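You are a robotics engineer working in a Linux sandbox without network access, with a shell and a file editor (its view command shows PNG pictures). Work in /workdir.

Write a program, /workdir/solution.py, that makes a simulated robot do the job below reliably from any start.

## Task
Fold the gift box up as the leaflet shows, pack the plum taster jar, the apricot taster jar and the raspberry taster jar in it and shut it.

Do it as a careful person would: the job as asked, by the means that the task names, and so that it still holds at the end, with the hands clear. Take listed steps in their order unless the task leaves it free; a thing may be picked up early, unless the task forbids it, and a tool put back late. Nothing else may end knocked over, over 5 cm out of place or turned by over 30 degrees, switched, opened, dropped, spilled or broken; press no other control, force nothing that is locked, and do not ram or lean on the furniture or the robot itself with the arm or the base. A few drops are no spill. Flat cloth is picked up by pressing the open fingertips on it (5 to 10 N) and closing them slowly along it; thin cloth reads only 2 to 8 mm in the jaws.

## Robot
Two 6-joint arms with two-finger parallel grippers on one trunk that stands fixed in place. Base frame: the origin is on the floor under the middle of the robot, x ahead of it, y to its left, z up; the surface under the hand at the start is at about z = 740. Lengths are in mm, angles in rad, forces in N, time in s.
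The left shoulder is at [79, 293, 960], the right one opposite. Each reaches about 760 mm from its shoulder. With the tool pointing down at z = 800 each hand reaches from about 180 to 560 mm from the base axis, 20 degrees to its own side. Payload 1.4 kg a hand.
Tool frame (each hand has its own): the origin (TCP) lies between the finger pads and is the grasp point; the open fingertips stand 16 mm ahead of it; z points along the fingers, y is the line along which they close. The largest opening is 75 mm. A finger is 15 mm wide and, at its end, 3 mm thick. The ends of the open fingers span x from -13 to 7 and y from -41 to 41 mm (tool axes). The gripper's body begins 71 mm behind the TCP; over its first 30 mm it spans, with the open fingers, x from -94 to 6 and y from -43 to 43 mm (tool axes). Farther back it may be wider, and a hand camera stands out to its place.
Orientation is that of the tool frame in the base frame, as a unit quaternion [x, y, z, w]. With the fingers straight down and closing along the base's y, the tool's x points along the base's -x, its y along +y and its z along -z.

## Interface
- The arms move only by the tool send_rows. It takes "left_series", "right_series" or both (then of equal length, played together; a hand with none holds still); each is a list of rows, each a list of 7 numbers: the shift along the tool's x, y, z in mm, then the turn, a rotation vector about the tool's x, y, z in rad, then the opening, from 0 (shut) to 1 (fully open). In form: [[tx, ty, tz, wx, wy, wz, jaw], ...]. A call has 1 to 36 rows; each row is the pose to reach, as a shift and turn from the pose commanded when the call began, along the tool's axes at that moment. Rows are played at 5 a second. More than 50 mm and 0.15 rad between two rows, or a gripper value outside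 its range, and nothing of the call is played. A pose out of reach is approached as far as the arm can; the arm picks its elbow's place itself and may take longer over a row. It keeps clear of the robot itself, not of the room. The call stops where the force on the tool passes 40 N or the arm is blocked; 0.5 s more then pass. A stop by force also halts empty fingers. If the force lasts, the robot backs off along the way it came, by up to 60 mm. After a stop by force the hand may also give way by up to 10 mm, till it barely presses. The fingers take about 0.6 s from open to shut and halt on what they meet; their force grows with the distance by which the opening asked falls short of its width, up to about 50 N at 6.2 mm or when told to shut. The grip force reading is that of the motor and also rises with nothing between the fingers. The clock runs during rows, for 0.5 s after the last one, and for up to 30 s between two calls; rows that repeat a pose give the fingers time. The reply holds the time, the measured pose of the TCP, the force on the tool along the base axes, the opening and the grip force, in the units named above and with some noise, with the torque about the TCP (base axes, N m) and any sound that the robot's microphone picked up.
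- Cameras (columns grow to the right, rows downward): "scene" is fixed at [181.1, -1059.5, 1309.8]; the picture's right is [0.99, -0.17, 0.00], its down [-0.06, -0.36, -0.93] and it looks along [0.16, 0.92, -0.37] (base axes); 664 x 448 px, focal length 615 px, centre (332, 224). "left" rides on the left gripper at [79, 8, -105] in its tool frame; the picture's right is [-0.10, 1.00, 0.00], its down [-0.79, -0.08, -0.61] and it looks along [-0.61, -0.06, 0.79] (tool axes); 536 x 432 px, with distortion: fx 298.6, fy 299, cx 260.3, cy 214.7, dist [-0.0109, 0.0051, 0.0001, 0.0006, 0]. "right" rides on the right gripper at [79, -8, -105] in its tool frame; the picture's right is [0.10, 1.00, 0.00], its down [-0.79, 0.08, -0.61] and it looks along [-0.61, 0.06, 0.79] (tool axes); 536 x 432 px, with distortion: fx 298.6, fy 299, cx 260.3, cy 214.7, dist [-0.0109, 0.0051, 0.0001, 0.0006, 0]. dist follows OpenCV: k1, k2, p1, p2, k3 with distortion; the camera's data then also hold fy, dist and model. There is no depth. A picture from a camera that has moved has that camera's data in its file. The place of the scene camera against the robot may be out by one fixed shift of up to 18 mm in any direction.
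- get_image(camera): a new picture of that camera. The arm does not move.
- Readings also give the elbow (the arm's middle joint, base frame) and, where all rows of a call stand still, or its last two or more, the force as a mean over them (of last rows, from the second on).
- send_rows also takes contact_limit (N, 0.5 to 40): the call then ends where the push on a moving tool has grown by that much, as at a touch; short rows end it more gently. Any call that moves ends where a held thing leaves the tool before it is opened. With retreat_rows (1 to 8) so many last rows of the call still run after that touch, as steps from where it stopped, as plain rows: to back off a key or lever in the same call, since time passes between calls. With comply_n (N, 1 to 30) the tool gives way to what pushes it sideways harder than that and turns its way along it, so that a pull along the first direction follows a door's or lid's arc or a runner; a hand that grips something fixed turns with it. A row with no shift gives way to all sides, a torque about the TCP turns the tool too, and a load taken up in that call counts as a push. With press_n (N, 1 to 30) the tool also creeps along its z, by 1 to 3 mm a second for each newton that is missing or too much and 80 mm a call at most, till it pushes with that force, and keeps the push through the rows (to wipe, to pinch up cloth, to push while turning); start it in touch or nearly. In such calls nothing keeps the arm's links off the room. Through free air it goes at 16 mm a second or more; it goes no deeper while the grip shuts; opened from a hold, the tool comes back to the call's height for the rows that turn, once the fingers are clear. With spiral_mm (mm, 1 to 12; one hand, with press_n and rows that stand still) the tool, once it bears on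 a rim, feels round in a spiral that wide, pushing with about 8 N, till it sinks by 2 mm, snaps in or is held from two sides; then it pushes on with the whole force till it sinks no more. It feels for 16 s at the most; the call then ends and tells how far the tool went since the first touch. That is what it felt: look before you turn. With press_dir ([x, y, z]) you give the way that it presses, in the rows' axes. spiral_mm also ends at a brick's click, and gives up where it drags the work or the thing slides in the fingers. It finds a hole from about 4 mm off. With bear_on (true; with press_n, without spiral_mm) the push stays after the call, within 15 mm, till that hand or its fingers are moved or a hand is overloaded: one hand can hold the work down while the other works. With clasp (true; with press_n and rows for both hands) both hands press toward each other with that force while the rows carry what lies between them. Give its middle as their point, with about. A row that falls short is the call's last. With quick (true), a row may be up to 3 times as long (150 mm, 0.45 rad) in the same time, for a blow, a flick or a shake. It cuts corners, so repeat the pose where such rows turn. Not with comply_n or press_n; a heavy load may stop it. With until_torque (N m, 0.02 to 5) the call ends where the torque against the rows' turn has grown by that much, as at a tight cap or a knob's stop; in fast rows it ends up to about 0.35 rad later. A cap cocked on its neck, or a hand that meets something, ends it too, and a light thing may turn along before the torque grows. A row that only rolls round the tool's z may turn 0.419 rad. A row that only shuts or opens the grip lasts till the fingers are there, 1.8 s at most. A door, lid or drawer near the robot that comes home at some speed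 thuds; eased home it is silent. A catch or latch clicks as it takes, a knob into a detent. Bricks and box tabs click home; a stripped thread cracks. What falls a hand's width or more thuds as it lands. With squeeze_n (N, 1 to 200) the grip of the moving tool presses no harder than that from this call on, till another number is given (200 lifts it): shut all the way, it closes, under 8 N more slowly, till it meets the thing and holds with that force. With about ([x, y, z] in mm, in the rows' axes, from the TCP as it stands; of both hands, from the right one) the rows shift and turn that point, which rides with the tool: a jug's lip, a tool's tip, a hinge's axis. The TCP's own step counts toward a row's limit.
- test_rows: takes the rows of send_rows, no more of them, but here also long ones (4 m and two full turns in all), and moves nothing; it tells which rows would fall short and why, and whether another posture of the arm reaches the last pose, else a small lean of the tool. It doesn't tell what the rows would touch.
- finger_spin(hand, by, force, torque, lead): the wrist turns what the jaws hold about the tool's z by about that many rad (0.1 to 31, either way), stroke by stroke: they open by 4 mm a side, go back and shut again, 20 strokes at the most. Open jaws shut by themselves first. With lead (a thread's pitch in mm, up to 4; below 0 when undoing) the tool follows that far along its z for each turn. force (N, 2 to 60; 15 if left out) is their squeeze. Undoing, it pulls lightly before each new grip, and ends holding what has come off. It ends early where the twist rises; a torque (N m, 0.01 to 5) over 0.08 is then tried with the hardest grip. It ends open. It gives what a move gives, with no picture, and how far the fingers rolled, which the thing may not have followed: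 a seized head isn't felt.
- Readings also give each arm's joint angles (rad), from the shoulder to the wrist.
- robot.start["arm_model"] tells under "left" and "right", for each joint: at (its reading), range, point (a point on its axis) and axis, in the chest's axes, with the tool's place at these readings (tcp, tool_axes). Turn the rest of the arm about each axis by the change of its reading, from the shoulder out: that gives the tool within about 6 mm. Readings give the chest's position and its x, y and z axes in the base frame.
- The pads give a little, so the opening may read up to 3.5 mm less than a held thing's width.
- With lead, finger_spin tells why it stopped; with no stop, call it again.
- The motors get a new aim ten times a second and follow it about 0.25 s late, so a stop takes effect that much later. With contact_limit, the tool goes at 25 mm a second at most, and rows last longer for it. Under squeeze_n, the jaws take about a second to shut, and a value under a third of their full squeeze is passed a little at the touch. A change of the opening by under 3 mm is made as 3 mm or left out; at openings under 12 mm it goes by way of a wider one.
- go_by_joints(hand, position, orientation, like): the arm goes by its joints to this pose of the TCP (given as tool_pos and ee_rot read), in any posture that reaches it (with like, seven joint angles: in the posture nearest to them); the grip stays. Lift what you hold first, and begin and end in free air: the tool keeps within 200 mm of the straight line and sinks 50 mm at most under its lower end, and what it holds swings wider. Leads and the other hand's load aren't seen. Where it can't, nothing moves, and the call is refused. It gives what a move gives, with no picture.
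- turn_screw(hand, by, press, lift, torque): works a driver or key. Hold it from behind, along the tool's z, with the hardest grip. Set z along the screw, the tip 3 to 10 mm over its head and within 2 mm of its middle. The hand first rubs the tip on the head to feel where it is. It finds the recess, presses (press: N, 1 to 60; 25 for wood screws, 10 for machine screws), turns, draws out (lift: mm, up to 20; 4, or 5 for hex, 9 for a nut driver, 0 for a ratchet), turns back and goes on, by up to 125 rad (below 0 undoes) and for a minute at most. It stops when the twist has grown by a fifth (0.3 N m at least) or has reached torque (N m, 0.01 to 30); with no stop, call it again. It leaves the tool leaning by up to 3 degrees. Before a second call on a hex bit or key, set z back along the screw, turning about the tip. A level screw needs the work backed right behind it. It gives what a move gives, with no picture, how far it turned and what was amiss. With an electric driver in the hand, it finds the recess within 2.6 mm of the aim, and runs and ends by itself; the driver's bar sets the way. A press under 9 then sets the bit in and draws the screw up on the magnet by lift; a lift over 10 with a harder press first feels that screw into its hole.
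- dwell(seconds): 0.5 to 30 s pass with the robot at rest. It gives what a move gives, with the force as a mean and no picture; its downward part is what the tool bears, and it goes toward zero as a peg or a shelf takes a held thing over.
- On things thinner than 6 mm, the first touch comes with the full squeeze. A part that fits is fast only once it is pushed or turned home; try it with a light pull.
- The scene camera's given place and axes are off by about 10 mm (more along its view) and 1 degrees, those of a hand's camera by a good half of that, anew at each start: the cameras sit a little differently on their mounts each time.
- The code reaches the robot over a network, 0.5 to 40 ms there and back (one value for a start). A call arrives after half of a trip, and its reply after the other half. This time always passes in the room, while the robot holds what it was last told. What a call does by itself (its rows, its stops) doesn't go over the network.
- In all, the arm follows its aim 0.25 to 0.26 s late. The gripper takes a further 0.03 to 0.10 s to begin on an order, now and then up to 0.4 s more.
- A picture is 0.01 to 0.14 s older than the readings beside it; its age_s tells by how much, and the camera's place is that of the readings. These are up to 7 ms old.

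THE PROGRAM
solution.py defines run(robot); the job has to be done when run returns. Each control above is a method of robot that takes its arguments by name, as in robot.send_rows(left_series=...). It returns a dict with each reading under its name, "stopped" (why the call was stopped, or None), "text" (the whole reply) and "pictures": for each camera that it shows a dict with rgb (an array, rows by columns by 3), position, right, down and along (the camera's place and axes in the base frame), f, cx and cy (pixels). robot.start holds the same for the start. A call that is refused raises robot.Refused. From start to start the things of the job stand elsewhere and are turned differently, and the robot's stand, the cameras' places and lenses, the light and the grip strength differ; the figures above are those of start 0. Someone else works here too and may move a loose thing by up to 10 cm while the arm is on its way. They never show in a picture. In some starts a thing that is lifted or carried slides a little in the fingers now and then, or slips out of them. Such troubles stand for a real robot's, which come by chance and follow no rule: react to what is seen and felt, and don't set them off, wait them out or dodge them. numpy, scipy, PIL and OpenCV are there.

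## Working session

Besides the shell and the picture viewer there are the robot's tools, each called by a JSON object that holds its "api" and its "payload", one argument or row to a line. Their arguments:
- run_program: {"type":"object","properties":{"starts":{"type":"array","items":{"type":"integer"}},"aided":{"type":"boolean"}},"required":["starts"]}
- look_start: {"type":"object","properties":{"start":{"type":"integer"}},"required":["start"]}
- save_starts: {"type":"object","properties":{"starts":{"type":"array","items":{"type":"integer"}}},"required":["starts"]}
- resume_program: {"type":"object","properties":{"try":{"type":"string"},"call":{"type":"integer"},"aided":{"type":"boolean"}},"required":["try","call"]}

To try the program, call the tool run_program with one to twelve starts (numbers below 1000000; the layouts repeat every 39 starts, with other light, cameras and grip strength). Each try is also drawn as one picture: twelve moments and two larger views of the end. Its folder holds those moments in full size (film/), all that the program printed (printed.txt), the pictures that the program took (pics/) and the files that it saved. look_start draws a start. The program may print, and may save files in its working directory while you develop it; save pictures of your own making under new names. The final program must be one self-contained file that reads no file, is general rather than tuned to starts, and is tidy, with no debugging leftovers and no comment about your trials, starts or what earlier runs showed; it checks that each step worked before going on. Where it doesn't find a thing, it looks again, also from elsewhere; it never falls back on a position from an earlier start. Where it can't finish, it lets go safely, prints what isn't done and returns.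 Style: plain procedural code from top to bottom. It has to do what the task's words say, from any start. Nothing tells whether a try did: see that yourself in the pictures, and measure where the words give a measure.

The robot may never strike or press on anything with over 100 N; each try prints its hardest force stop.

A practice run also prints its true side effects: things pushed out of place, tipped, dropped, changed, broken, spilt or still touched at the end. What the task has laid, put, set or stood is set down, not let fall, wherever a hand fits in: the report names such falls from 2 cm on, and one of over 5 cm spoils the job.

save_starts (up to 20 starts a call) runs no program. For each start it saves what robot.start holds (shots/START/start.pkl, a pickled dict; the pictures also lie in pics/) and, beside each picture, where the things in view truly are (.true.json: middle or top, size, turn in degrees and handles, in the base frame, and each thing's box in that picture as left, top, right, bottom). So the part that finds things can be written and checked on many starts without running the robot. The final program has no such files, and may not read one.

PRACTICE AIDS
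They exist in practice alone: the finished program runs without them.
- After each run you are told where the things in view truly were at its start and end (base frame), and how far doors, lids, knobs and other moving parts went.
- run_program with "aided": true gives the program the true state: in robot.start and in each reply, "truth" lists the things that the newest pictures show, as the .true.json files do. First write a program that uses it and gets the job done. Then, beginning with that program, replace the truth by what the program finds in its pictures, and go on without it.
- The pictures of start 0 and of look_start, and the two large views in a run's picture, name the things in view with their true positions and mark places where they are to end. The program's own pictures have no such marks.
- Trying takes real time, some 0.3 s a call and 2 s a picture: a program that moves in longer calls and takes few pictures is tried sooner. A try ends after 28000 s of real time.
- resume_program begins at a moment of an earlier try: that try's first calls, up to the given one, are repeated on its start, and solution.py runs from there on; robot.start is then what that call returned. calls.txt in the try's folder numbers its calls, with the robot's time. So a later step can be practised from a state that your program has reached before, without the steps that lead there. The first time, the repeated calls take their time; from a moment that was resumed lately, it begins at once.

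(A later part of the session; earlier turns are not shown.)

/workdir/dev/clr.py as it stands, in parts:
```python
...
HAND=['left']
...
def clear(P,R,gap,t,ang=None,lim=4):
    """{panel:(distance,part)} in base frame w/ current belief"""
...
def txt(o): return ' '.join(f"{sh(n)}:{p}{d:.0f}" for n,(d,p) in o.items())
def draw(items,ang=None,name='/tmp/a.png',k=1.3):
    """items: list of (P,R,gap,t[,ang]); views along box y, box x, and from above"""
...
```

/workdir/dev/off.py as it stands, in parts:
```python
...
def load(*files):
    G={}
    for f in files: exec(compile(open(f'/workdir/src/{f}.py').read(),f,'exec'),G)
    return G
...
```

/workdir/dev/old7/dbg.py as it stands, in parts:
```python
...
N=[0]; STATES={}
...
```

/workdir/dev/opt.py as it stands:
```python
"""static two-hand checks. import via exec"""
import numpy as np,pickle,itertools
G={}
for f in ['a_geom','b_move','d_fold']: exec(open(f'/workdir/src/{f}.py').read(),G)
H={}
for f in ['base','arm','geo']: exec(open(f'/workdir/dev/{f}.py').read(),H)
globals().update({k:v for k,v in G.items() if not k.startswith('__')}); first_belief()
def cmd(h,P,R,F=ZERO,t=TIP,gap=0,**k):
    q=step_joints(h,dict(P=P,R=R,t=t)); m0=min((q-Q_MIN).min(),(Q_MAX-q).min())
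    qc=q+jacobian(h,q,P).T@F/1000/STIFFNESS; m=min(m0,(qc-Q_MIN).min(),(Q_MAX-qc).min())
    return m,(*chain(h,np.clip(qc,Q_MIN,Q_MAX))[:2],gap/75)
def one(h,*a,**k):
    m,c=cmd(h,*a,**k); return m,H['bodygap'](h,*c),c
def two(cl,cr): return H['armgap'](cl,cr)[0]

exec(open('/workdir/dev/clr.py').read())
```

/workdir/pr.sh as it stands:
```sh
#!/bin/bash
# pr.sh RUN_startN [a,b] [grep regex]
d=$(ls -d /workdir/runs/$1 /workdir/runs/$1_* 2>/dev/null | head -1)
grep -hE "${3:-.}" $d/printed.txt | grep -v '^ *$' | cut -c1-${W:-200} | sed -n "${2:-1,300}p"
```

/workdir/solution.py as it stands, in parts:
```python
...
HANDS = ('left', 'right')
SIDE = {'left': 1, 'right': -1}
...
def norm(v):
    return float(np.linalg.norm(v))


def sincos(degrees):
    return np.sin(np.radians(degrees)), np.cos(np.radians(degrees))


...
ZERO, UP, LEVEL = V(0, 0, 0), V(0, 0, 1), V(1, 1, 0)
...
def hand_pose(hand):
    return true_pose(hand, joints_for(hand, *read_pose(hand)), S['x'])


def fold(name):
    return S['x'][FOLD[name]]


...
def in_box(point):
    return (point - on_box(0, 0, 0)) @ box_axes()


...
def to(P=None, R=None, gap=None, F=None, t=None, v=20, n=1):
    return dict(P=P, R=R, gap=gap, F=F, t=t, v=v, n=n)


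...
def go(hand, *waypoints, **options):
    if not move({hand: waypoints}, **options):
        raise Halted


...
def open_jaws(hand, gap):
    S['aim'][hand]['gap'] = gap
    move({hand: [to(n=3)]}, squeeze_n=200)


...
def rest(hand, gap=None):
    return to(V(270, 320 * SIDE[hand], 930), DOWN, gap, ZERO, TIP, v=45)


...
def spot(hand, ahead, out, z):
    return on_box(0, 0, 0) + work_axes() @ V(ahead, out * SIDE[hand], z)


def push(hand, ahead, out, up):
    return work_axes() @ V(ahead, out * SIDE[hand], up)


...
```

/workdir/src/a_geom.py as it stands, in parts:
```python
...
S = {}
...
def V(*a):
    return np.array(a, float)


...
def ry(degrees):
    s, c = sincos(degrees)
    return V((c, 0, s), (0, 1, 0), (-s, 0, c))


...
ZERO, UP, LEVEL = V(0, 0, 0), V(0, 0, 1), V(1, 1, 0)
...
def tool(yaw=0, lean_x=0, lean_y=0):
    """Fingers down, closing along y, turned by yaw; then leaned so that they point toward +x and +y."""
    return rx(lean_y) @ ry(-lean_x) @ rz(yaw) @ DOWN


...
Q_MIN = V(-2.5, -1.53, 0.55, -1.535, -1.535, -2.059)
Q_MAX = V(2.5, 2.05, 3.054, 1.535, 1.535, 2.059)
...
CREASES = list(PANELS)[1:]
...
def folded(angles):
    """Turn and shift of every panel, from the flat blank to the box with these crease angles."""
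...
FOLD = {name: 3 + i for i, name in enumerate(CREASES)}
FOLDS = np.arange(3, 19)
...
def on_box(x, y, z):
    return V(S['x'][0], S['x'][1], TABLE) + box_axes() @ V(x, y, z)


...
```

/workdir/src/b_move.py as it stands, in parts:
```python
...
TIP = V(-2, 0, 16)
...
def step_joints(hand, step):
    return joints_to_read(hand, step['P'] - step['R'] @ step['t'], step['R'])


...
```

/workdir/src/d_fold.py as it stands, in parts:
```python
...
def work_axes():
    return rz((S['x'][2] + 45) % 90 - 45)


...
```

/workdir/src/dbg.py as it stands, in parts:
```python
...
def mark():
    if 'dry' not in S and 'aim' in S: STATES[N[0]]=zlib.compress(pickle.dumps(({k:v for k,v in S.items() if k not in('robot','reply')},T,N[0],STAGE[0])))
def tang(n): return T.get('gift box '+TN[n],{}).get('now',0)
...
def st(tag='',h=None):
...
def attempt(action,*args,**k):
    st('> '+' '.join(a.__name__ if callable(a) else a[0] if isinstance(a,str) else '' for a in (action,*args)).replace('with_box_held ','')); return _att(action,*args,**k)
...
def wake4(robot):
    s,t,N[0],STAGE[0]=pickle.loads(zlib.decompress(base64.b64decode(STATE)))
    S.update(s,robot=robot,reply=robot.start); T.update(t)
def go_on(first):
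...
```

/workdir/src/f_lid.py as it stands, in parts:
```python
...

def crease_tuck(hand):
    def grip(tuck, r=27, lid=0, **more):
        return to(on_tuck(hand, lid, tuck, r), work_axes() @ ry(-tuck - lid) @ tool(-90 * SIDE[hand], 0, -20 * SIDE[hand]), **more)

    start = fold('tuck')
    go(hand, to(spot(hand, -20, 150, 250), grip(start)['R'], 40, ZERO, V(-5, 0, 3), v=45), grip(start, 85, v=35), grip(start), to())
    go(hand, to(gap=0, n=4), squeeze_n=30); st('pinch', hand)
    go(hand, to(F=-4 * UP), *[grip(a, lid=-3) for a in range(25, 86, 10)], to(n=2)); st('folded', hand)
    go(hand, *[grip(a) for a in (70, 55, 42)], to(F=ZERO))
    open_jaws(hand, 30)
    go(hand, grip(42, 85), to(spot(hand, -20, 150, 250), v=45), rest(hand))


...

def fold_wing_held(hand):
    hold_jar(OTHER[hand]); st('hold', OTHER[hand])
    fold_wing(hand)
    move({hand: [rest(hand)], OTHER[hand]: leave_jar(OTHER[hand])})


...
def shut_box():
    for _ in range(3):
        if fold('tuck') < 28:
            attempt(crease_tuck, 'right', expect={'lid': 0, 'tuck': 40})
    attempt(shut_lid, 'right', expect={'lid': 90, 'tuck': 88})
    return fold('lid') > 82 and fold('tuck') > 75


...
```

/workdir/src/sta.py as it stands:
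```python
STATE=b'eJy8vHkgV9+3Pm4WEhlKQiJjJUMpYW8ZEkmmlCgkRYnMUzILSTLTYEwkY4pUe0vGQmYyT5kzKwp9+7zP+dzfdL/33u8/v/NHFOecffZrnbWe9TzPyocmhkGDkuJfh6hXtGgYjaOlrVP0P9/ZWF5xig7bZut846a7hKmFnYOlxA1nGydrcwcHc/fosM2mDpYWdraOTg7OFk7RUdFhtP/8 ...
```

```bash
cd /workdir; ls runs | tail -20; W=170 ./pr.sh 057_start0 | tail -30; cat dev/clr.py
```

```text
049_start10
050_start10
051_start10
052_start10
053_start10
054_start10
055_start10
056_start10
057_start10
058_start2
058_start22
059_start0
059_start1
059_start19
059_start22
059_start4
059_start7
060_start0
061_start1
062_start1
"""gripper vs box clearance. needs G (solution globals)"""
import numpy as np,cv2
def _cloud():
    F=[];Fp=[]
    for z in list(np.arange(16.6,-20,-3))+list(np.arange(-24,-72,-6)):
        th=np.interp(-z,[-16.6,-13,-2,9.5,30,50,71],[3.4,5.6,7.7,10,19.1,27.5,27.5]); xs=np.interp(-z,[-16.6,-13,20.5,71],[-1,-6.2,-31.7,-70]); xe=np.interp(-z,[-16.6,-10],[4,7])
        for x in np.linspace(xs,xe,max(2,int((xe-xs)/5)+1)):
            for t in (0,th*np.interp(x,[xs,xe-8],[.35,1]) if xe-8>xs else th): F.append((x,t,z)); Fp.append('tip' if z>0 else 'fing')
    B=[];Bp=[]
    for x in np.linspace(-94,6,13):
        for y in np.linspace(-43,43,11):
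            for z in (-71,-86,-101): B.append((x,y,z)); Bp.append('body')
    for z in np.arange(-110,-230,-12):
        for a in np.arange(0,6.28,.35): B.append((-44+34*np.cos(a),34*np.sin(a),z)); Bp.append('wrist')
    for x in np.arange(10,70,8): B.append((x,0,-110)); Bp.append('cam')
    for x in (-15,0,15):
        for y in (-20,0,20):
            for z in (-15,0,13): B.append((82+x,y,-110+z)); Bp.append('cam')
    return np.array(F),np.array(B),np.array([p+'+' for p in Fp]+[p+'-' for p in Fp]+Bp)
_F,_B,PARTS=_cloud()
_M=np.array([(x,r*np.cos(a),4+r*1.15*np.sin(a)) for x in np.arange(38,101,10) for r in (15,32) for a in np.arange(0,6.28,.35)]+[(x,y,z) for x in (-35,-15,0,15,35) for y in (-38,0,38) for z in (20,40,60,80,100)])
PARTS=np.r_[PARTS,['motor']*len(_M)]
HAND=['left']
def cloud(p,R,gap):
    h=HAND[0]; q=G['joints_for'](h,p,R); d=np.degrees(q); R4=G['rz'](d[0])@G['ry'](d[1]+d[2]+d[3]-180)
    a=_F+[0,gap/2,0]; return np.vstack([np.vstack([a,a*[1,-1,1],_B])@R.T+p,_M@R4.T+p+R@[-44,0,-166.3]])
_SD={}
for _n,_o in G['OUTLINES'].items():
    _m=np.zeros((1200,1200),np.uint8); cv2.fillPoly(_m,[np.round(_o[:,:2]+600).astype(np.int32)],1); _SD[_n]=cv2.distanceTransform(1-_m,cv2.DIST_L2,5)
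def clear(P,R,gap,t,ang=None,lim=4):
    """{panel:(distance,part)} in base frame w/ current belief"""
    x=G['S']['x']; a=x[G['FOLDS']].copy()
    for k,v in (ang or {}).items():
        for i,n in enumerate(G['CREASES']):
            if n==k or n.split(' ',1)[-1]==k: a[i]=v
    c=G['in_box'](cloud(P-R@t,R,gap)); out={}
    for n,(M,s) in G['folded'](a).items():
        q=(c-s)@M; i=np.clip(np.round(q[:,:2]+600).astype(int),0,1199); e=_SD[n][i[:,1],i[:,0]]
        d=np.hypot(e,q[:,2]-1.5)-1.5; k=d.argmin()
        if d[k]<lim: out[n]=(round(float(d[k]),1),str(PARTS[k]))
    k=c[:,2].argmin()
    if c[k,2]<lim: out['table']=(round(float(c[k,2]),1),str(PARTS[k]))
    return out
def sh(n): return ''.join(w[0] for w in n.split()) if ' ' in n else n
def txt(o): return ' '.join(f"{sh(n)}:{p}{d:.0f}" for n,(d,p) in o.items())
def draw(items,ang=None,name='/tmp/a.png',k=1.3):
    """items: list of (P,R,gap,t[,ang]); views along box y, box x, and from above"""
    rows=[]
    for it in items:
        a=G['S']['x'][G['FOLDS']].copy()
        for kk,v in {**(ang or {}),**(it[4] if len(it)>4 else {})}.items():
            for i,n in enumerate(G['CREASES']):
                if n==kk or n.split(' ',1)[-1]==kk: a[i]=v
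        c=G['in_box'](cloud(it[0]-it[1]@it[3],it[1],it[2])); ims=[]
        for i,j,o in ((0,2,(200,300)),(1,2,(200,300)),(0,1,(200,190))):
            im=np.full((320,400,3),255,np.uint8); f=lambda P:np.round(np.c_[P[:,i]*k*.7+o[0],o[1]-P[:,j]*k*.7]).astype(np.int32)
            for n,(M,s) in G['folded'](a).items(): cv2.polylines(im,[f((G['OUTLINES'][n]+[0,0,1.5])@M.T+s)],False,(0,90,180),1,cv2.LINE_AA)
            for u in f(c): cv2.circle(im,tuple(u.tolist()),1,(40,40,40),-1)
            ims.append(im)
        rows.append(np.hstack(ims))
    cv2.imwrite(name,np.vstack(rows))grep: /printed.txt: No such file or directory
```

```bash
cd /workdir; W=170 ./pr.sh 057_start10 | tail -30; ls runs/059_start4 runs/059_start4/film; cat src/on.py src/x13.py
```

```text
#217 110 0.7 tip[ 34.1   1.5 143.8] err[ 4.1 -2.   1.8] rot[-0.6 -0.4 -0.1] op68.3 box[429. -26. -90.] t0 de[0. 0. 0.] front=90 back=91 lid=14(0) tuck=107(41) lfe?90 lbe?
#218 v 1.5 tip[ 31.9   8.9 133. ] err[ 1.9  1.  -2.4] rot[-0.2 -0.6  0.1] op41.1 box[429. -26. -90.] t0 de[0. 0. 0.] front=90 back=91 lid=6(0) tuck=126(41) lfe?90 lbe?89 
#219    ! tip[ 31.2  25.7 128.8] err[0. 0. 0.] rot[0. 0. 0.] op41.1 box[429. -26. -90.] t0 de[0. 0. 0.] front=90 back=91 lid=9(0) tuck=127(41) lfe?90 lbe?89 lw=90 lo?90 l
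#219 31 21 r78 m200 1.8 tip[ 31.2  25.7 128.8] err[0. 0. 0.] rot[0. 0. 0.] op41.1 box[429. -26. -90.] t0 de[0. 0. 0.] front=90 back=91 lid=9(0) tuck=127(41) lfe?90 lbe?89
#220 33 31 r77 m258 2.5 tip[ 30.5  14.  122.7] err[0.5 2.8 1.4] rot[ 1.1 -0.   0.1] op41.5 box[429. -26. -90.] t0 de[0. 0. 0.] front=90 back=91 lid=15(0) tuck=127(41) lfe
#221 43 41 r77 m260 2.9 tip[ 30.4   3.8 114.9] err[0.4 2.9 1.7] rot[0.3 0.  0.1] op41.5 box[429. -26. -90.] t0 de[0. 0. 0.] front=90 back=91 lid=25(0) tuck=127(41) lfe?90
#222 53 51 r77 m264 3.6 tip[ 30.5  -5.9 105.1] err[0.5 1.9 1.5] rot[ 0.3 -0.2 -0.1] op41.5 box[429. -26. -90.] t0 de[0. 0. 0.] front=90 back=91 lid=35(0) tuck=127(41) lfe
#223 63 62 r77 m262 3.1 tip[ 30.6 -14.6  92.4] err[0.6 0.6 0.6] rot[ 0.  -0.3  0.2] op41.5 box[429. -26. -90.] t0 de[0. 0. 0.] front=90 back=91 lid=46(0) tuck=127(41) lfe
#224 74 78 r79 m250 3.6 tip[ 31.1 -23.3  73. ] err[ 1.1 -2.5 -4.4] rot[-0.7 -0.8  0. ] op41.5 box[429. -26. -90.] t0 de[0. 0. 0.] front=90 back=91 lid=64(0) tuck=125(41) 
#225    ! tip[ 28.4 -18.9  72.6] err[0. 0. 0.] rot[0. 0. 0.] op41.1 box[435. -23. -90.] t0 de[-6. -3.  0.] front=90 back=91 lid=66(0) tuck=124(41) lfe?90 lbe?89 lw=90 lo?
#225 84 78 r75 m205 1.1 tip[ 28.4 -18.9  72.6] err[0. 0. 0.] rot[0. 0. 0.] op41.1 box[435. -23. -90.] t0 de[-6. -3.  0.] front=90 back=91 lid=66(0) tuck=124(41) lfe?90 lb
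#226 84 81 r77 m241 1.8 tip[ 27.2 -22.5  68.1] err[-2.8  0.8  3.5] rot[0.5 0.8 0.2] op41.1 box[435. -23. -90.] t0 de[-6. -3.  0.] front=90 back=91 lid=68(0) tuck=122(41) 
#228 opened 1.0 tip[28.8 -3.9 77.7] err[-1.2  6.1 -1.3] rot[ 0.8  0.  -0.1] op60.2 box[431. -24. -91.] t0 de[-2. -2.  1.] front=89 back=91 lid=72(0) tuck=102(41) lfe=90 l
#229 shut tip[ 27.3 -13.7  54.6] err[-2.7  1.3 -2.4] rot[0.2 0.2 0.3] op60.4 box[431. -24. -92.] t0 de[-2. -2.  2.] front=89 back=91 lid=91(0) tuck=88(41) lfe=90 lbe?89 l
#231 left tip[ 42.2 -30.4 124.6] err[ 2.2 -0.4 -5.4] rot[-1.2 -1.1 -0. ] op59.8 box[431. -24. -92.] t0 de[-2. -2.  2.] front=89 back=91 lid=91(0) tuck=88(41) lfe=90 lbe?8
#234 end box[431. -24. -92.] t0 de[-2. -2.  2.] front=89 back?91 lid?91(0) tuck?88(41) lfe=90 lbe=90 lw=90 lo=90 lt=94 li=85 rfe?90 rbe?90 rw=89 ro=90 rt=94 ri=86
runs/059_start4:
calls.txt
film
film.png
log.pkl
pics
printed.txt
solution.py
states.pkl

runs/059_start4/film:
00_0s.png
01_35s.png
02_93s.png
03_141s.png
04_241s.png
05_337s.png
06_413s.png
07_472s.png
08_587s.png
09_643s.png
10_791s.png
11_794s.png
def job(robot):
    wake4(robot); go_on(STAGE[0])
def job(robot):
    wake4(robot); hand='left'; o='right'
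    go(hand, to(F=ZERO), *[to(**arc(hand, -10, 54, a, r), v=40) for a, r in ((95, 187), (80, 190), (65, 195), (60, 225), (58, 260))],to(spot(hand, -10, 290, 200), v=40), rest(hand))
    snap(o)
    go(o, to(F=ZERO)); st('f0',o); snap(o)
    go(o, to(spot(o, 20, 35, 12))); st('12',o); snap(o)
    open_jaws(o,12); st('open',o); snap(o)
    go(o, to(spot(o, 20, 35, 20))); st('20',o); snap(o)
    go(o, to(spot(o, 20, 35, 6)),to(R=leaning(o,5,10))); st('upright',o); snap(o)
    go(o, to(spot(o, 20, 35, 20))); st('20',o); snap(o)
```

View /workdir/start0/pics/000_scene.png

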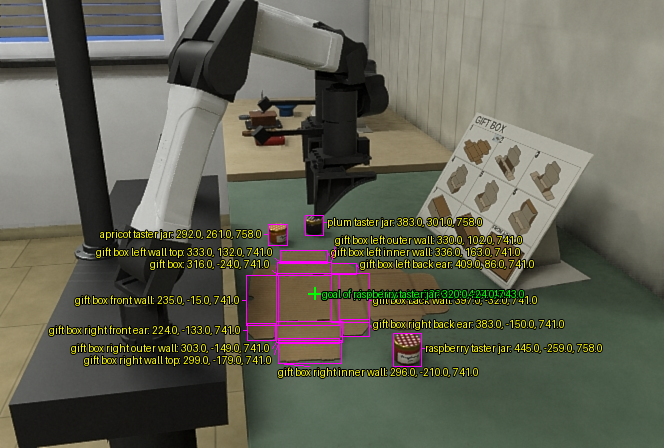

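```bash
cd /workdir; cat > /tmp/s1.py <<'E'
exec(open('/workdir/dev/opt.py').read())
HAND[0]='right'; h='right'; s=-1
def setbox(x,y,yaw,wing=90):
    S['x'][:3]=x,y,yaw
    for n in CREASES:
        S['x'][FOLD[n]]=0 if n in('lid','tuck') else wing if 'wing' in n else 90
def on_tuck(x,lid,tuck,r,z=1.5):
    a=S['x'][FOLDS]; a[[CREASES.index('lid'),CREASES.index('tuck')]]=lid,tuck
    R,t=folded(a)['tuck']; return on_box(*(R@V(x,213.7+r,z)+t))
for wing in (90,0):
  for flip in (1,-1):
    for lam in (20,35,45,55,65):
      for x in (0,30,55):
        for back in (-5,-20):
            res=[]
            worst=(9,999); touch={}
            best=0
            for tk in (15,50,80,95,105,115,125,135):
                lid=back*min(1,tk/80)
                ok=True
                for bx in ((412,-15,-90),(448,-30,-86)):
                    setbox(*bx,wing)
                    P=on_tuck(x,lid,tk,32); R=work_axes()@ry(-tk-lid)@tool(-90*s*flip,0,-lam*s)
                    m,bg,c=one(h,P,R,t=V(-5,0,3),gap=3)
                    o=clear(P,R,3,V(-5,0,3),dict(lid=lid,tuck=tk),lim=3); o.pop('tuck',None)
                    if m<.03 or bg<5 or o: ok=False; why=f"m{m:.2f} bg{bg:.0f} {txt(o)}"
                if not ok: break
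                best=tk
            else: why=''
            if best>=105: print(wing,flip,lam,x,back,'best',best,why)
E
python3 /tmp/s1.py
```

```text
90 1 20 0 -20 best 105 m-0.12 bg75 
90 1 20 30 -20 best 105 m-0.18 bg75 
90 1 20 55 -20 best 105 m-0.23 bg74 
90 1 35 0 -20 best 105 m-0.16 bg85 
0 1 20 0 -20 best 105 m-0.12 bg75 
0 1 20 30 -20 best 105 m-0.18 bg75 
0 1 20 55 -20 best 105 m-0.23 bg74 
0 1 35 0 -20 best 105 m-0.16 bg85 
0 -1 35 0 -20 best 105 m-0.10 bg128 
0 -1 45 0 -20 best 105 m-0.03 bg152 rw:body-0
0 -1 45 30 -20 best 105 m-0.05 bg153 
0 -1 55 55 -20 best 105 m0.02 bg182 
0 -1 65 55 -20 best 105 m-0.03 bg160 
```

```bash
cd /workdir; cat > /tmp/s2.py <<'E'
exec(open('/tmp/s1.py').read().split('for wing in')[0])
setbox(436,-27,-88,90)
for flip in (1,-1):
  for lam in (20,45,65,85):
    print(flip,lam)
    for tk,lid in ((15,0),(60,-10),(100,-15),(125,-15)):
        P=on_tuck(40,lid,tk,32); R=work_axes()@ry(-tk-lid)@tool(-90*s*flip,0,-lam*s)
        q=step_joints(h,dict(P=P,R=R,t=V(-5,0,3)))
        o=clear(P,R,3,V(-5,0,3),dict(lid=lid,tuck=tk),lim=3); o.pop('tuck',None)
        print('  ',tk,np.round(np.degrees(q)),txt(o))
print(np.degrees(Q_MIN),np.degrees(Q_MAX))
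E
python3 /tmp/s2.py
```

```text
1 20
   15 [29. 31. 78. 49. 11. 63.] 
   60 [ 35.  16. 121. -10.  -6.  69.] 
   100 [ 39.  39. 139. -83. -17.  87.] 
   125 [  38.   69.  124. -123.  -14.  102.] 
1 45
   15 [20. 25. 93. 32. 38. 68.] 
   60 [ 24.  15. 129. -23.  27.  74.] 
   100 [ 26.  39. 142. -88.  21.  88.] 
   125 [  25.   66.  130. -121.   23.   98.] rw:fing+0
1 65
   15 [ 14.  26. 101.  17.  60.  67.] 
   60 [ 15.  22. 128. -32.  54.  76.] 
   100 [ 16.  42. 136. -85.  51.  88.] rw:fing+-1
   125 [  16.   62.  127. -112.   52.   98.] rw:fing+-1
1 85
   15 [  9.  33. 111. -25.  80.  44.] 
   60 [ 10.  35. 121. -51.  78.  65.] 
   100 [ 10.  47. 124. -79.  77.  87.] rw:fing+-0
   125 [ 10.  58. 119. -95.  77. 102.] rw:fing+-0
-1 20
   15 [  20.   27.   89.   44.   15. -108.] 
   60 [  23.   15.  127.  -15.    3. -104.] 
   100 [ 25.  39. 142. -86.  -3. -92.] 
   125 [  25.   67.  129. -124.   -1.  -82.] rw:fing--1
-1 45
   15 [  12.   30.   97.   29.   42. -103.] 
   60 [ 13.  25. 124. -25.  36. -99.] 
   100 [ 14.  43. 133. -82.  33. -91.] rw:fing--1
   125 [  14.   62.  124. -113.   34.  -85.] rw:fing--1
-1 65
   15 [   9.   37.  100.   15.   63. -104.] 
   60 [  9.  37. 115. -30.  59. -99.] 
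   100 [  9.  48. 119. -74.  58. -91.] rw:fing--1
   125 [   9.   60.  114. -100.   58.  -85.] rw:fing--1
-1 85
   15 [   8.   47.  106.  -30.   81. -132.] lid:fing--1 rw:fing--0
   60 [   8.   51.  104.  -47.   80. -112.] lid:fing--0 rw:fing--1
   100 [  8.  56. 102. -66.  79. -93.] lid:fing--1 rw:fing--1
   125 [  8.  60. 100. -79.  79. -79.] lid:fing--2 rw:fing--1
[-143.2  -87.7   31.5  -87.9  -87.9 -118. ] [143.2 117.5 175.   87.9  87.9 118. ]
```

```bash
cd /workdir; cat > /tmp/s3.py <<'E'
exec(open('/tmp/s1.py').read().split('for wing in')[0])
for bx in ((412,-15,-90),(448,-30,-86)):
  setbox(*bx,90)
  for pitch in (55,65,75):
    for gap in (24,34):
      print(bx,pitch,gap,end=': ')
      for tk,lid in ((90,-3),(110,-3),(135,-3)):
        P=on_tuck(30,lid,tk,33,0); R=work_axes()@ry(-pitch)@tool(-90*s,0,-20*s); t=TIP+V(0,s*gap/2,0)
        m,bg,c=one(h,P,R,-5*UP,t,gap)
        o=clear(P,R,gap,t,dict(lid=lid,tuck=tk),lim=4)
        print(f' | {tk} m{m:.2f} bg{bg:.0f}',txt(o),end='')
      print()
setbox(436,-27,-88,90)
gap=30;t=TIP+V(0,s*gap/2,0);R=work_axes()@ry(-65)@tool(-90*s,0,-20*s)
draw([(on_tuck(30,-3,tk,33,0),R,gap,t,dict(lid=-3,tuck=tk)) for tk in (90,135)])
E
python3 /tmp/s3.py
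```

```text
(412, -15, -90) 55 24:  | 90 m0.67 bg121 tuck:tip--1 | 110 m0.66 bg112 tuck:tip--1 | 135 m0.66 bg106 tuck:tip--1
(412, -15, -90) 55 34:  | 90 m0.66 bg117 tuck:tip--1 | 110 m0.64 bg108 tuck:tip--1 | 135 m0.65 bg101 tuck:tip--1
(412, -15, -90) 65 24:  | 90 m0.56 bg83 tuck:tip--1 | 110 m0.56 bg75 tuck:tip--1 | 135 m0.57 bg69 tuck:tip--1
(412, -15, -90) 65 34:  | 90 m0.55 bg79 tuck:tip--1 | 110 m0.55 bg70 tuck:tip--1 | 135 m0.56 bg64 tuck:tip--1
(412, -15, -90) 75 24:  | 90 m0.38 bg47 tuck:tip--0 | 110 m0.33 bg38 tuck:tip--1 | 135 m0.28 bg31 tuck:tip--1
(412, -15, -90) 75 34:  | 90 m0.36 bg43 tuck:tip--0 | 110 m0.31 bg34 tuck:tip--1 | 135 m0.26 bg27 tuck:tip--1
(448, -30, -86) 55 24:  | 90 m0.72 bg140 tuck:tip--1 | 110 m0.70 bg132 tuck:tip--1 | 135 m0.71 bg128 tuck:tip--1
(448, -30, -86) 55 34:  | 90 m0.70 bg135 tuck:tip--1 | 110 m0.69 bg128 tuck:tip--1 | 135 m0.70 bg123 tuck:tip--1
(448, -30, -86) 65 24:  | 90 m0.60 bg103 tuck:tip--1 | 110 m0.60 bg96 tuck:tip--1 | 135 m0.61 bg90 tuck:tip--1
(448, -30, -86) 65 34:  | 90 m0.59 bg98 tuck:tip--1 | 110 m0.59 bg91 tuck:tip--1 | 135 m0.61 bg86 tuck:tip--1
(448, -30, -86) 75 24:  | 90 m0.37 bg65 tuck:tip--0 | 110 m0.32 bg58 tuck:tip--1 | 135 m0.28 bg55 tuck:tip--1
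(448, -30, -86) 75 34:  | 90 m0.35 bg61 tuck:tip--0 | 110 m0.30 bg54 tuck:tip--1 | 135 m0.26 bg51 tuck:tip--1
```

View /tmp/a.png

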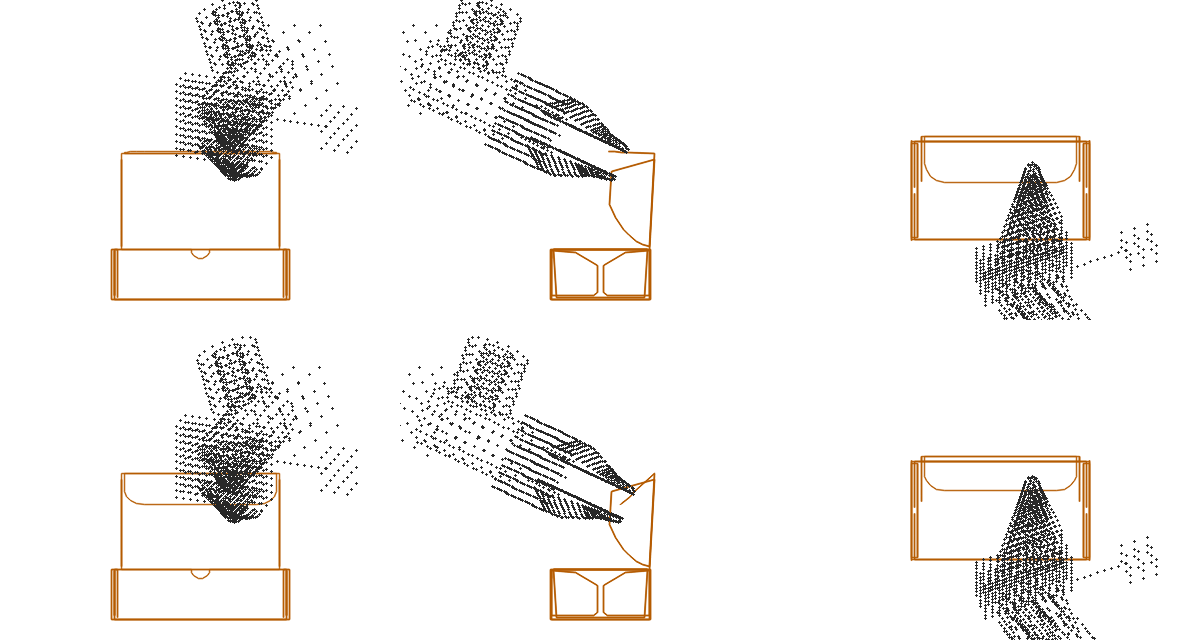

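```bash
cd /workdir; mkdir -p bak/src062; cp src/*.py bak/src062/; cat > state.sh <<'E'
#!/bin/bash
# dev only: inline states: state.sh RUN CALL [RUN CALL ...]
python3 - "$@" <<'P'
import sys,pickle,base64,zlib,os,glob
out=[]
for run,call in zip(sys.argv[1::2],sys.argv[2::2]):
    d=(glob.glob(f'/workdir/runs/{run}')+glob.glob(f'/workdir/runs/{run}_*'))[0]
    out.append(base64.b64encode(pickle.load(open(d+'/states.pkl','rb'))[int(call)]))
open('/workdir/src/sta.py','w').write("STATE=%r\n"%out)
P
E
python3 - <<'E'
import re
p='/workdir/src/dbg.py'; s=open(p).read()
s=s.replace("""    s,t,N[0],STAGE[0]=pickle.loads(zlib.decompress(base64.b64decode(STATE)))
""","""    def off(c):
        s=c[0]; e=sum(norm(s['sent'][h][0]-V(*robot.start[h+'_tool_pos'])) for h in HANDS)
        tr={t['name']:t for t in robot.start.get('truth',[])}
        return e/10+abs(c[1].get('_time',robot.start['time'])-robot.start['time'])+(20*norm(V(*tr['gift box']['centre'])-V(*c[1]['gift box']['centre'])) if 'gift box' in tr and 'gift box' in c[1] else 0)
    s,t,N[0],STAGE[0]=min((pickle.loads(zlib.decompress(base64.b64decode(x))) for x in STATE),key=off); t.pop('_time',0)
""")
s=s.replace("if k not in('robot','reply')},T,N[0]","if k not in('robot','reply')},dict(T,_time=S['reply']['time']),N[0]")
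open(p,'w').write(s)

p='/workdir/src/f_lid.py'; s=open(p).read()
a=s.index('def crease_tuck'); b=s.index('def fold_wing_held')
s=s[:a]+'''def across_lid(hand, pitch, lean):
    """The jaws close at right angles to the lid's creases."""
    return work_axes() @ ry(-pitch) @ tool(-90 * SIDE[hand], 0, -lean * SIDE[hand])


def crease_tuck(hand):
    """Pinches the tuck and folds it as far as the wrist goes; the upper finger alone then over-folds it."""
    def grip(lid, tuck, r=27, **more):
        return to(on_tuck(hand, lid, tuck, r), across_lid(hand, lid + tuck, 20), **more)

    def press(tuck, moment, r=33, z=0, **pace):
        sin, cos = sincos(tuck - 3)
        return to(on_tuck(hand, -3, tuck, r, z), across_lid(hand, 66, 20), 34, push(hand, -cos / 2, 0, -sin) * moment / r,
                  TIP + V(0, SIDE[hand] * 17, 0), **pace)

    lid, tuck = fold('lid'), fold('tuck')
    go(hand, to(spot(hand, -20, 150, 250), grip(lid, tuck)['R'], 40, ZERO, V(-5, 0, 3), v=45), grip(lid, tuck, 85, v=35), grip(lid, tuck), to())
    go(hand, to(gap=0, n=4), squeeze_n=30); st('pinch', hand)
    go(hand, to(F=-4 * UP), *[grip(-3, a) for a in np.linspace(tuck, 82, 7)[1:]], to()); st('folded', hand)
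    open_jaws(hand, 15)
    go(hand, press(85, 120, v=8), *[press(a, 190) for a in range(95, 136, 10)], to(n=2)); st('over', hand)
    go(hand, *[press(a, 0) for a in (120, 105, 90, 75, 62)], press(62, 0, 90), to(spot(hand, -60, 150, 230), t=TIP, v=45), rest(hand))


def shut_lid(hand):
    """The front finger bends the tuck over, the jaws close on the fold of lid and tuck and lead it into the box."""
    s = SIDE[hand]

    def bend(lid, tuck, ahead, down, gap=68, r=35, z=-1, **pace):
        return to(on_tuck(hand, lid, tuck, r, z), across_lid(hand, np.clip(lid + tuck / 2 - 90, -6 * (gap < 60) - 2, 0), 35), gap,
                  push(hand, ahead, 0, -down), TIP - V(0, s * gap / 2, 0), **pace)

    def lead(angle, moment):
        sin, cos = sincos(angle)
        down = min(4.5, moment / radius / sin)
        return to(spot(hand, 54 - radius * sin, 30, 56.5 + radius * cos), across_lid(hand, max(-8, angle - 37), 35),
                  F=push(hand, (down * sin - moment / radius) / cos, 0, -down), t=TIP, v=5)

    def reached():
        p, R = hand_pose(hand)
        y, z = in_box(p + R @ TIP)[1:] - V(54, 56.5)
        return np.hypot(y, z), np.degrees(np.arctan2(-y, z))

    def tell(tag): st(f"{tag} {S['reply'][hand + '_finger_force']}", hand)

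    lid, tuck = fold('lid'), fold('tuck')
    go(hand, to(spot(hand, -20, 150, 250), across_lid(hand, 0, 35), 68, ZERO, TIP, v=45),
       bend(lid, tuck, 0, 0, z=-30), bend(lid, tuck, 0, 0), to()); tell('on')
    go(hand, bend(lid + 3, tuck + 6, 0, 1.5), bend(7, 85, .3, 3), bend(9, 98, .8, 4), bend(10, 112, 1.5, 4), to()); tell('110')
    go(hand, bend(10, 116, 1.5, 4, 52, n=2), bend(10, 124, 1, 4, 39, n=3), to()); tell('v')
    (radius, angle), moment = reached(), 200
    for _ in range(14):
        goal = min(angle + 12, angle / 2 + 44, 84)
        go(hand, lead(goal, moment), to())
        now, angle = reached(); tell(f'{goal:.0f} {angle:.0f} r{now:.0f} m{moment:.0f}')
        if now * sincos(angle)[1] < 16:
            break
        moment = np.clip(moment + 8 * (goal - angle - 2), 60, 420)
    back = TIP + V(0, s * 30, 0)
    go(hand, to(t=TIP + V(0, s * S['aim'][hand]['gap'] / 2, 0)), to(spot(hand, -10, 30, 79), across_lid(hand, 10, 35), 60, -3 * UP, back, n=4)); tell('opened')
    go(hand, to(spot(hand, -15, 30, 57), v=5), to(F=-10 * UP), to(n=3)); st('shut', hand)
    go(hand, to(F=ZERO), to(spot(hand, -30, 40, 130)), rest(hand))


'''+s[b:]
s=s.replace("""        if fold('tuck') < 28:
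            attempt(crease_tuck, 'right', expect={'lid': 0, 'tuck': 40})""","""        if fold('tuck') < 52:
            attempt(crease_tuck, 'right', expect={'lid': 0, 'tuck': 68})""")
open(p,'w').write(s)
E
./state.sh 059_start4 366 059_start7 389; ./mk2 dbg sta on; ls -la solution.py
```

```text
-rw-r--r-- 1 agent agent 268375 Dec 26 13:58 solution.py
```

{"api": "resume_program", "payload": {
  "try": "059_start4",
  "call": 366,
  "aided": true
}}

```text
start 4: the program ran to its end; ended at 847 s after 54 calls; force stops 0; side effects: none; picture: runs/063_start4/film.png
truly, at the start (base frame, mm): gift box middle [390.0, -98.0, 741.0], turned -77.0 degrees; plum taster jar middle [454.0, 348.0, 758.0], turned 112.0 degrees; gift box inside top [394.0, -97.0, 743.0], turned -77.0 degrees; apricot taster jar middle [548.0, 247.0, 758.0], turned 110.0 degrees; raspberry taster jar middle [674.0, -299.0, 758.0], turned 85.0 degrees; gift box front wall middle [311.0, -117.0, 741.0], turned to 0.0 degrees (shut 90.0, open 0.0); gift box right front ear middle [339.0, -232.0, 741.0], turned to -0.0 degrees (shut 90.0, open 0.0); gift box left front ear middle [284.0, -1.0, 741.0], turned to -0.0 degrees (shut 90.0, open 0.0); gift box right outer wall middle [419.0, -221.0, 741.0], turned to -0.0 degrees (shut 90.0, open 0.0); gift box left inner wall middle [347.0, 84.0, 741.0], turned to 0.0 degrees (shut 90.0, open 0.0); gift box left outer wall middle [361.0, 24.0, 741.0], turned to -0.0 degrees (shut 90.0, open 0.0); gift box back wall middle [469.0, -80.0, 741.0], turned to -0.0 degrees (shut 90.0, open 0.0); gift box left wall top middle [354.0, 54.0, 741.0], turned to 0.0 degrees (shut 90.0, open 0.0); gift box right wall top middle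 [426.0, -251.0, 741.0], turned to 0.0 degrees (shut 90.0, open 0.0); gift box right back ear middle [495.0, -195.0, 741.0], turned to 0.0 degrees (shut 90.0, open 0.0); gift box right inner wall middle [433.0, -280.0, 741.0], turned to 0.0 degrees (shut 90.0, open 0.0)
truly, at the end (base frame, mm): gift box middle [392.0, -16.0, 741.0], turned -98.0 degrees; plum taster jar middle [413.0, -22.0, 761.0], turned 100.0 degrees; gift box inside top [396.0, -17.0, 743.0], turned -98.0 degrees; apricot taster jar middle [382.0, 20.0, 761.0], turned 115.0 degrees; raspberry taster jar middle [367.0, -51.0, 761.0], turned 71.0 degrees; gift box right lid wing middle [394.0, -105.0, 838.0], turned to 90.0 degrees (shut 90.0, open 0.0); gift box right wall top middle [378.0, -111.0, 796.0], turned to 91.9 degrees (shut 90.0, open 0.0); gift box right outer wall middle [378.0, -114.0, 769.0], turned to 89.5 degrees (shut 90.0, open 0.0); gift box right inner wall middle [379.0, -107.0, 769.0], turned to 87.4 degrees (shut 90.0, open 0.0); gift box left lid wing middle [419.0, 68.0, 838.0], turned to 90.0 degrees (shut 90.0, open 0.0); gift box left wall top middle [405.0, 78.0, 796.0], turned to 93.1 degrees (shut 90.0, open 0.0); gift box left outer wall middle [406.0, 81.0, 769.0], turned to 89.5 degrees (shut 90.0, open 0.0); gift box left inner wall middle [405.0, 74.0, 769.0], turned to 86.2 degrees (shut 90.0, open 0.0); gift box tuck flap middle [382.0, -15.0, 890.0], turned to 77.1 degrees (shut 90.0, open 0.0); gift box lid middle [425.0, -21.0, 845.0], turned to 21.0 degrees (shut 90.0, open 0.0); gift box front wall middle [338.0, -9.0, 769.0], turned to 89.6 degrees (shut 90.0, open 0.0)
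truly, parts that move: gift box front wall turns from 90 (shut) to 0 (open) degrees: 0 at the start, 0 to 147.4 on the way, 89.6 at the end; gift box right front ear turns from 90 (shut) to 0 (open) degrees: -0 at the start, -23.9 to 167.3 on the way, 89.5 at the end; gift box left front ear turns from 90 (shut) to 0 (open) degrees: -0 at the start, -23.9 to 168 on the way, 89.5 at the end; gift box right outer wall turns from 90 (shut) to 0 (open) degrees: -0 at the start, -0.1 to 92 on the way, 89.5 at the end; gift box left inner wall turns from 90 (shut) to 0 (open) degrees: 0 at the start, -0.1 to 106.5 on the way, 86.2 at the end; gift box left outer wall turns from 90 (shut) to 0 (open) degrees: -0 at the start, -0.2 to 90.5 on the way, 89.5 at the end; gift box back wall turns from 90 (shut) to 0 (open) degrees: -0 at the start, -0 to 150.4 on the way, 89.3 at the end; gift box left wall top turns from 90 (shut) to 0 (open) degrees: 0 at the start, -0.1 to 99.1 on the way, 93.1 at the end
```

```bash
cd /workdir; W=190 ./pr.sh 063_start4 | sed -E 's/ [pra]jar=\[[^]]*\](t[0-9]+)?//g'
```

```text
#366 === shut_box t=728 real=860 box=[439 -27 -88] front=90 back=89 tuck=13 lfe=90 lbe=90 lw=90 lo=90 lt=94 li=86 rfe=89 rbe=90 rw=90 ro=90 rt=93 ri=87 rj
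#366 > crease_tuck r
#368 pinch r tip[31 54 184] err[1 1 -4] op2 box=[440 -28 -87] tuck=17
#369 folded r tip[30 36 164] err[0 -2 -3] op2 box=[441 -27 -87] tuck=80
#371 over r tip[29 48 160] err[-1 9 20] op34 back=91 lid=4 tuck=62
#376 seen 807 de[-0.6 2.7 -0.6] tuck+7 | lid=2 tuck=39
#377 > crease_tuck r
#379 pinch r tip[30 31 178] err[0 -1 -1] op2 box=[442 -27 -86] tuck=41
#380 folded r tip[29 27 163] err[-1 -2 -2] op2 tuck=77
#382 over r tip[29 40 162] err[-1 10 22] op35 tuck=66
#387 seen 811 de[-0.1 3.3 -0.9] tuck+4 | tuck=40
#388 > crease_tuck r
#390 pinch r tip[32 32 179] err[2 1 -1] op2 box=[443 -27 -86]
#391 folded r tip[30 28 164] err[0 -1 -2] op2 box=[442 -26 -86] tuck=78
#393 over r tip[31 40 163] err[1 9 23] op34 tuck=67
#398 seen 809 de[0.6 3.3 -0.6] tuck+3 | tuck=41
#399 > shut_lid r
#400 on 0.0 r tip[33 27 187] err[3 1 0] op69 box=[451 -13 -83] lid=5 tuck=51
#401 110 0.4 r tip[35 5 144] err[5 3 2] op69 lid=16 tuck=104
#403 v 6.2 r tip[34 20 126] err[4 14 -11] op38 box=[439 -14 -84] lid=-4 tuck=133
#404 24 23 r63 m200 2.7 r tip[34 29 114] err[4 3 -6] op37 lid=2 tuck=138
#405 35 33 r61 m189 2.2 r tip[34 21 107] err[4 7 -6] op38 box=[435 -14 -85] lid=6
#406 45 41 r61 m189 2.1 r tip[34 14 102] err[4 9 -3] op38 box=[431 -14 -86] lid=10 tuck=133
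#407 53 49 r63 m204 2.2 r tip[34 6 98] err[4 8 1] op38 box=[428 -14 -87] lid=15
#408 61 55 r64 m224 3.0 r tip[33 2 93] err[3 8 3] op38 lid=22
#409 67 61 r64 m255 2.6 r tip[33 -2 87] err[3 7 4] op38 lid=29
#410 73 68 r65 m285 4.4 r tip[33 -6 81] err[3 6 4] op38 lid=36 tuck=131
#411 78 73 r66 m310 4.4 r tip[32 -9 75] err[2 5 5] op38 lid=42
#412 81 76 r67 m332 5.1 r tip[32 -11 72] err[2 3 4] op39 lid=45
#413 opened 3.0 r tip[31 10 92] err[1 20 13] op58 box=[416 -11 -88] lid=23 tuck=90
#414 shut r tip[31 10 81] err[1 25 24] op61 tilt=1 back=89 lid=28 tuck=78
#419 seen 872 de[0.1 3.4 -0.7] | box=[392 -16 -98] tilt=0 lid=21
Not done shut_box
#420 end real=1022
```

```bash
cd /workdir; python3 - <<'E'
p='/workdir/src/f_lid.py'; s=open(p).read()
a=s.index('def crease_tuck'); b=s.index('def fold_wing_held')
s=s[:a]+'''def crease_tuck(hand):
    """Pinches the tuck and folds it as far as the wrist goes; the upper finger alone then over-folds it."""
    def grip(lid, tuck, r=31, **more):
        return to(on_tuck(hand, lid, tuck, r), across_lid(hand, lid + tuck, 20), **more)

    def press(tuck, moment, r=32, z=0, gap=34, pitch=66):
        sin, cos = sincos(tuck - 3)
        return to(on_tuck(hand, -3, tuck, r, z), across_lid(hand, pitch, 20), gap, push(hand, -cos / 2, 0, -sin) * moment / r,
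                  TIP + V(0, SIDE[hand] * gap / 2, 0))

    lid, tuck = fold('lid'), fold('tuck')
    go(hand, to(spot(hand, -20, 150, 250), grip(lid, tuck)['R'], 40, ZERO, TIP, v=45), grip(lid, tuck, 80, v=35), grip(lid, tuck), to())
    go(hand, to(gap=0, n=4), squeeze_n=30); st('pinch', hand)
    go(hand, to(F=-4 * UP), *[grip(-3, a) for a in np.linspace(tuck, 82, 7)[1:]], to()); st('folded', hand)
    S['aim'][hand]['gap'] = 3
    go(hand, press(88, 170, gap=12, pitch=76), press(95, 170, gap=20, pitch=72), to(), squeeze_n=200); st('95', hand)
    go(hand, *[press(a, 170) for a in range(105, 136, 10)], to(n=2)); st('over', hand)
    go(hand, *[press(a, 0) for a in (120, 105, 90, 75, 62)], press(62, 0, 90), to(spot(hand, -60, 150, 230), t=TIP, v=45), rest(hand))


def shut_lid(hand):
    """The front finger bends the tuck over, the jaws close on the fold of lid and tuck and lead it into the box."""
    def front_tip(gap):
        return TIP - V(0, SIDE[hand] * gap / 2, 0)

    def bend(lid, tuck, down, gap, r=30, z=-1, **pace):
        return to(on_tuck(hand, lid, tuck, r, z), across_lid(hand, -6, 35), gap, -down * UP, front_tip(gap), **pace)

    def lead(angle, moment):
        sin, cos = sincos(angle + 11)
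        down = min(5, moment / radius / sin)
        return to(spot(hand, 54 - radius * sincos(angle)[0], 30, 56.5 + radius * sincos(angle)[1]), across_lid(hand, max(-6, angle - 21), 35),
                  F=push(hand, (down * sin - moment / radius) / cos, 0, -down), t=front_tip(-29), v=5)

    def reached():
        p, R = hand_pose(hand)
        y, z = in_box(p + R @ front_tip(-29))[1:] - V(54, 56.5)
        return np.hypot(y, z), np.degrees(np.arctan2(-y, z))

    def tell(tag): st(f"{tag} {S['reply'][hand + '_finger_force']}", hand)

    lid, tuck = fold('lid'), fold('tuck')
    go(hand, to(spot(hand, 0, 150, 260), across_lid(hand, 0, 35), 50, ZERO, TIP, v=45), to(on_tuck(hand, lid, tuck, 30) + 45 * UP, t=front_tip(50), v=35),
       bend(lid, tuck, 0, 50), to()); tell('on')
    go(hand, bend(lid + 1, tuck + 6, 2, 50), bend(4, 88, 4, 50), bend(5, 102, 5, 50), to()); tell('105')
    go(hand, bend(5, 104, 5, 29, n=5), to()); tell('closed')
    go(hand, bend(6, 120, 6, 29, 31, n=3), to()); tell('v')
    (radius, angle), moment = reached(), 200
    for _ in range(14):
        goal = min(angle + 12, 72)
        go(hand, lead(goal, moment), to())
        now, angle = reached(); tell(f'{goal:.0f} {angle:.0f} r{now:.0f} m{moment:.0f}')
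        if angle > 68:
            break
        moment = np.clip(moment + 8 * (goal - angle - 2), 60, 420)
    go(hand, to(spot(hand, -15, 30, 78), across_lid(hand, 15, 35), 55, -3 * UP, front_tip(-55), n=4)); tell('opened')
    go(hand, to(spot(hand, -20, 30, 57), v=5), to(F=-10 * UP), to(n=3)); st('shut', hand)
    go(hand, to(F=ZERO), to(spot(hand, -30, 40, 130)), rest(hand))


'''+s[b:]
open(p,'w').write(s)
E
./mk2 dbg sta on; cat > lid.sh <<'E'
#!/bin/bash
W=${W:-190} /workdir/pr.sh "$@" | sed -E 's/ [pra]jar=\[[^]]*\]?(t[0-9]+)?//g'
E
chmod +x lid.sh
```

```text
(no output)
```

{"api": "resume_program", "payload": {
  "try": "059_start4",
  "call": 366,
  "aided": true
}}

```text
start 4: the program ran to its end; ended at 786 s after 26 calls; force stops 0; side effects: none; picture: runs/064_start4/film.png
truly, at the start (base frame, mm): gift box middle [390.0, -98.0, 741.0], turned -77.0 degrees; plum taster jar middle [454.0, 348.0, 758.0], turned 112.0 degrees; gift box inside top [394.0, -97.0, 743.0], turned -77.0 degrees; apricot taster jar middle [548.0, 247.0, 758.0], turned 110.0 degrees; raspberry taster jar middle [674.0, -299.0, 758.0], turned 85.0 degrees; gift box front wall middle [311.0, -117.0, 741.0], turned to 0.0 degrees (shut 90.0, open 0.0); gift box right front ear middle [339.0, -232.0, 741.0], turned to -0.0 degrees (shut 90.0, open 0.0); gift box left front ear middle [284.0, -1.0, 741.0], turned to -0.0 degrees (shut 90.0, open 0.0); gift box right outer wall middle [419.0, -221.0, 741.0], turned to -0.0 degrees (shut 90.0, open 0.0); gift box left inner wall middle [347.0, 84.0, 741.0], turned to 0.0 degrees (shut 90.0, open 0.0); gift box left outer wall middle [361.0, 24.0, 741.0], turned to -0.0 degrees (shut 90.0, open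 0.0); gift box back wall middle [469.0, -80.0, 741.0], turned to -0.0 degrees (shut 90.0, open 0.0); gift box left wall top middle [354.0, 54.0, 741.0], turned to 0.0 degrees (shut 90.0, open 0.0); gift box right wall top middle [426.0, -251.0, 741.0], turned to 0.0 degrees (shut 90.0, open 0.0); gift box right back ear middle [495.0, -195.0, 741.0], turned to 0.0 degrees (shut 90.0, open 0.0); gift box right inner wall middle [433.0, -280.0, 741.0], turned to 0.0 degrees (shut 90.0, open 0.0)
truly, at the end (base frame, mm): gift box middle [453.0, -25.0, 741.0], turned -84.0 degrees; plum taster jar middle [466.0, -26.0, 761.0], turned 111.0 degrees; apricot taster jar middle [422.0, 8.0, 761.0], turned 127.0 degrees; raspberry taster jar middle [427.0, -65.0, 761.0], turned 86.0 degrees; gift box right lid wing middle [462.0, -112.0, 814.0], turned to 90.1 degrees (shut 90.0, open 0.0); gift box right wall top middle [464.0, -120.0, 796.0], turned to 92.5 degrees (shut 90.0, open 0.0); gift box right outer wall middle [464.0, -123.0, 769.0], turned to 89.5 degrees (shut 90.0, open 0.0); gift box tuck flap middle [400.0, -31.0, 861.0], turned to 38.7 degrees (shut 90.0, open 0.0); gift box right inner wall middle [463.0, -116.0, 769.0], turned to 86.7 degrees (shut 90.0, open 0.0); gift box left lid wing middle [443.0, 61.0, 814.0], turned to 90.2 degrees (shut 90.0, open 0.0); gift box left wall top middle [443.0, 69.0, 796.0], turned to 93.5 degrees (shut 90.0, open 0.0); gift box left outer wall middle [443.0, 73.0, 769.0], turned to 89.5 degrees (shut 90.0, open 0.0); gift box left inner wall middle [444.0, 66.0, 769.0], turned to 85.8 degrees (shut 90.0, open 0.0); gift box front wall middle [400.0, -31.0, 769.0], turned to 90.3 degrees (shut 90.0, open 0.0);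 gift box lid middle [465.0, -24.0, 829.0], turned to 51.0 degrees (shut 90.0, open 0.0); gift box back wall middle [507.0, -19.0, 769.0], turned to 90.9 degrees (shut 90.0, open 0.0)
truly, parts that move: gift box front wall turns from 90 (shut) to 0 (open) degrees: 0 at the start, 0 to 90.3 on the way, 90.3 at the end; gift box right front ear turns from 90 (shut) to 0 (open) degrees: -0 at the start, -0 to -0 on the way, -0 at the end; gift box left front ear turns from 90 (shut) to 0 (open) degrees: -0 at the start, -0 to -0 on the way, -0 at the end; gift box right outer wall turns from 90 (shut) to 0 (open) degrees: -0 at the start, -0 to 89.5 on the way, 89.5 at the end; gift box left inner wall turns from 90 (shut) to 0 (open) degrees: 0 at the start, 0 to 85.8 on the way, 85.8 at the end; gift box left outer wall turns from 90 (shut) to 0 (open) degrees: -0 at the start, -0 to 89.5 on the way, 89.5 at the end; gift box back wall turns from 90 (shut) to 0 (open) degrees: -0 at the start, -0 to 91.4 on the way, 90.9 at the end; gift box left wall top turns from 90 (shut) to 0 (open) degrees: 0 at the start, 0 to 93.5 on the way, 93.5 at the end
```

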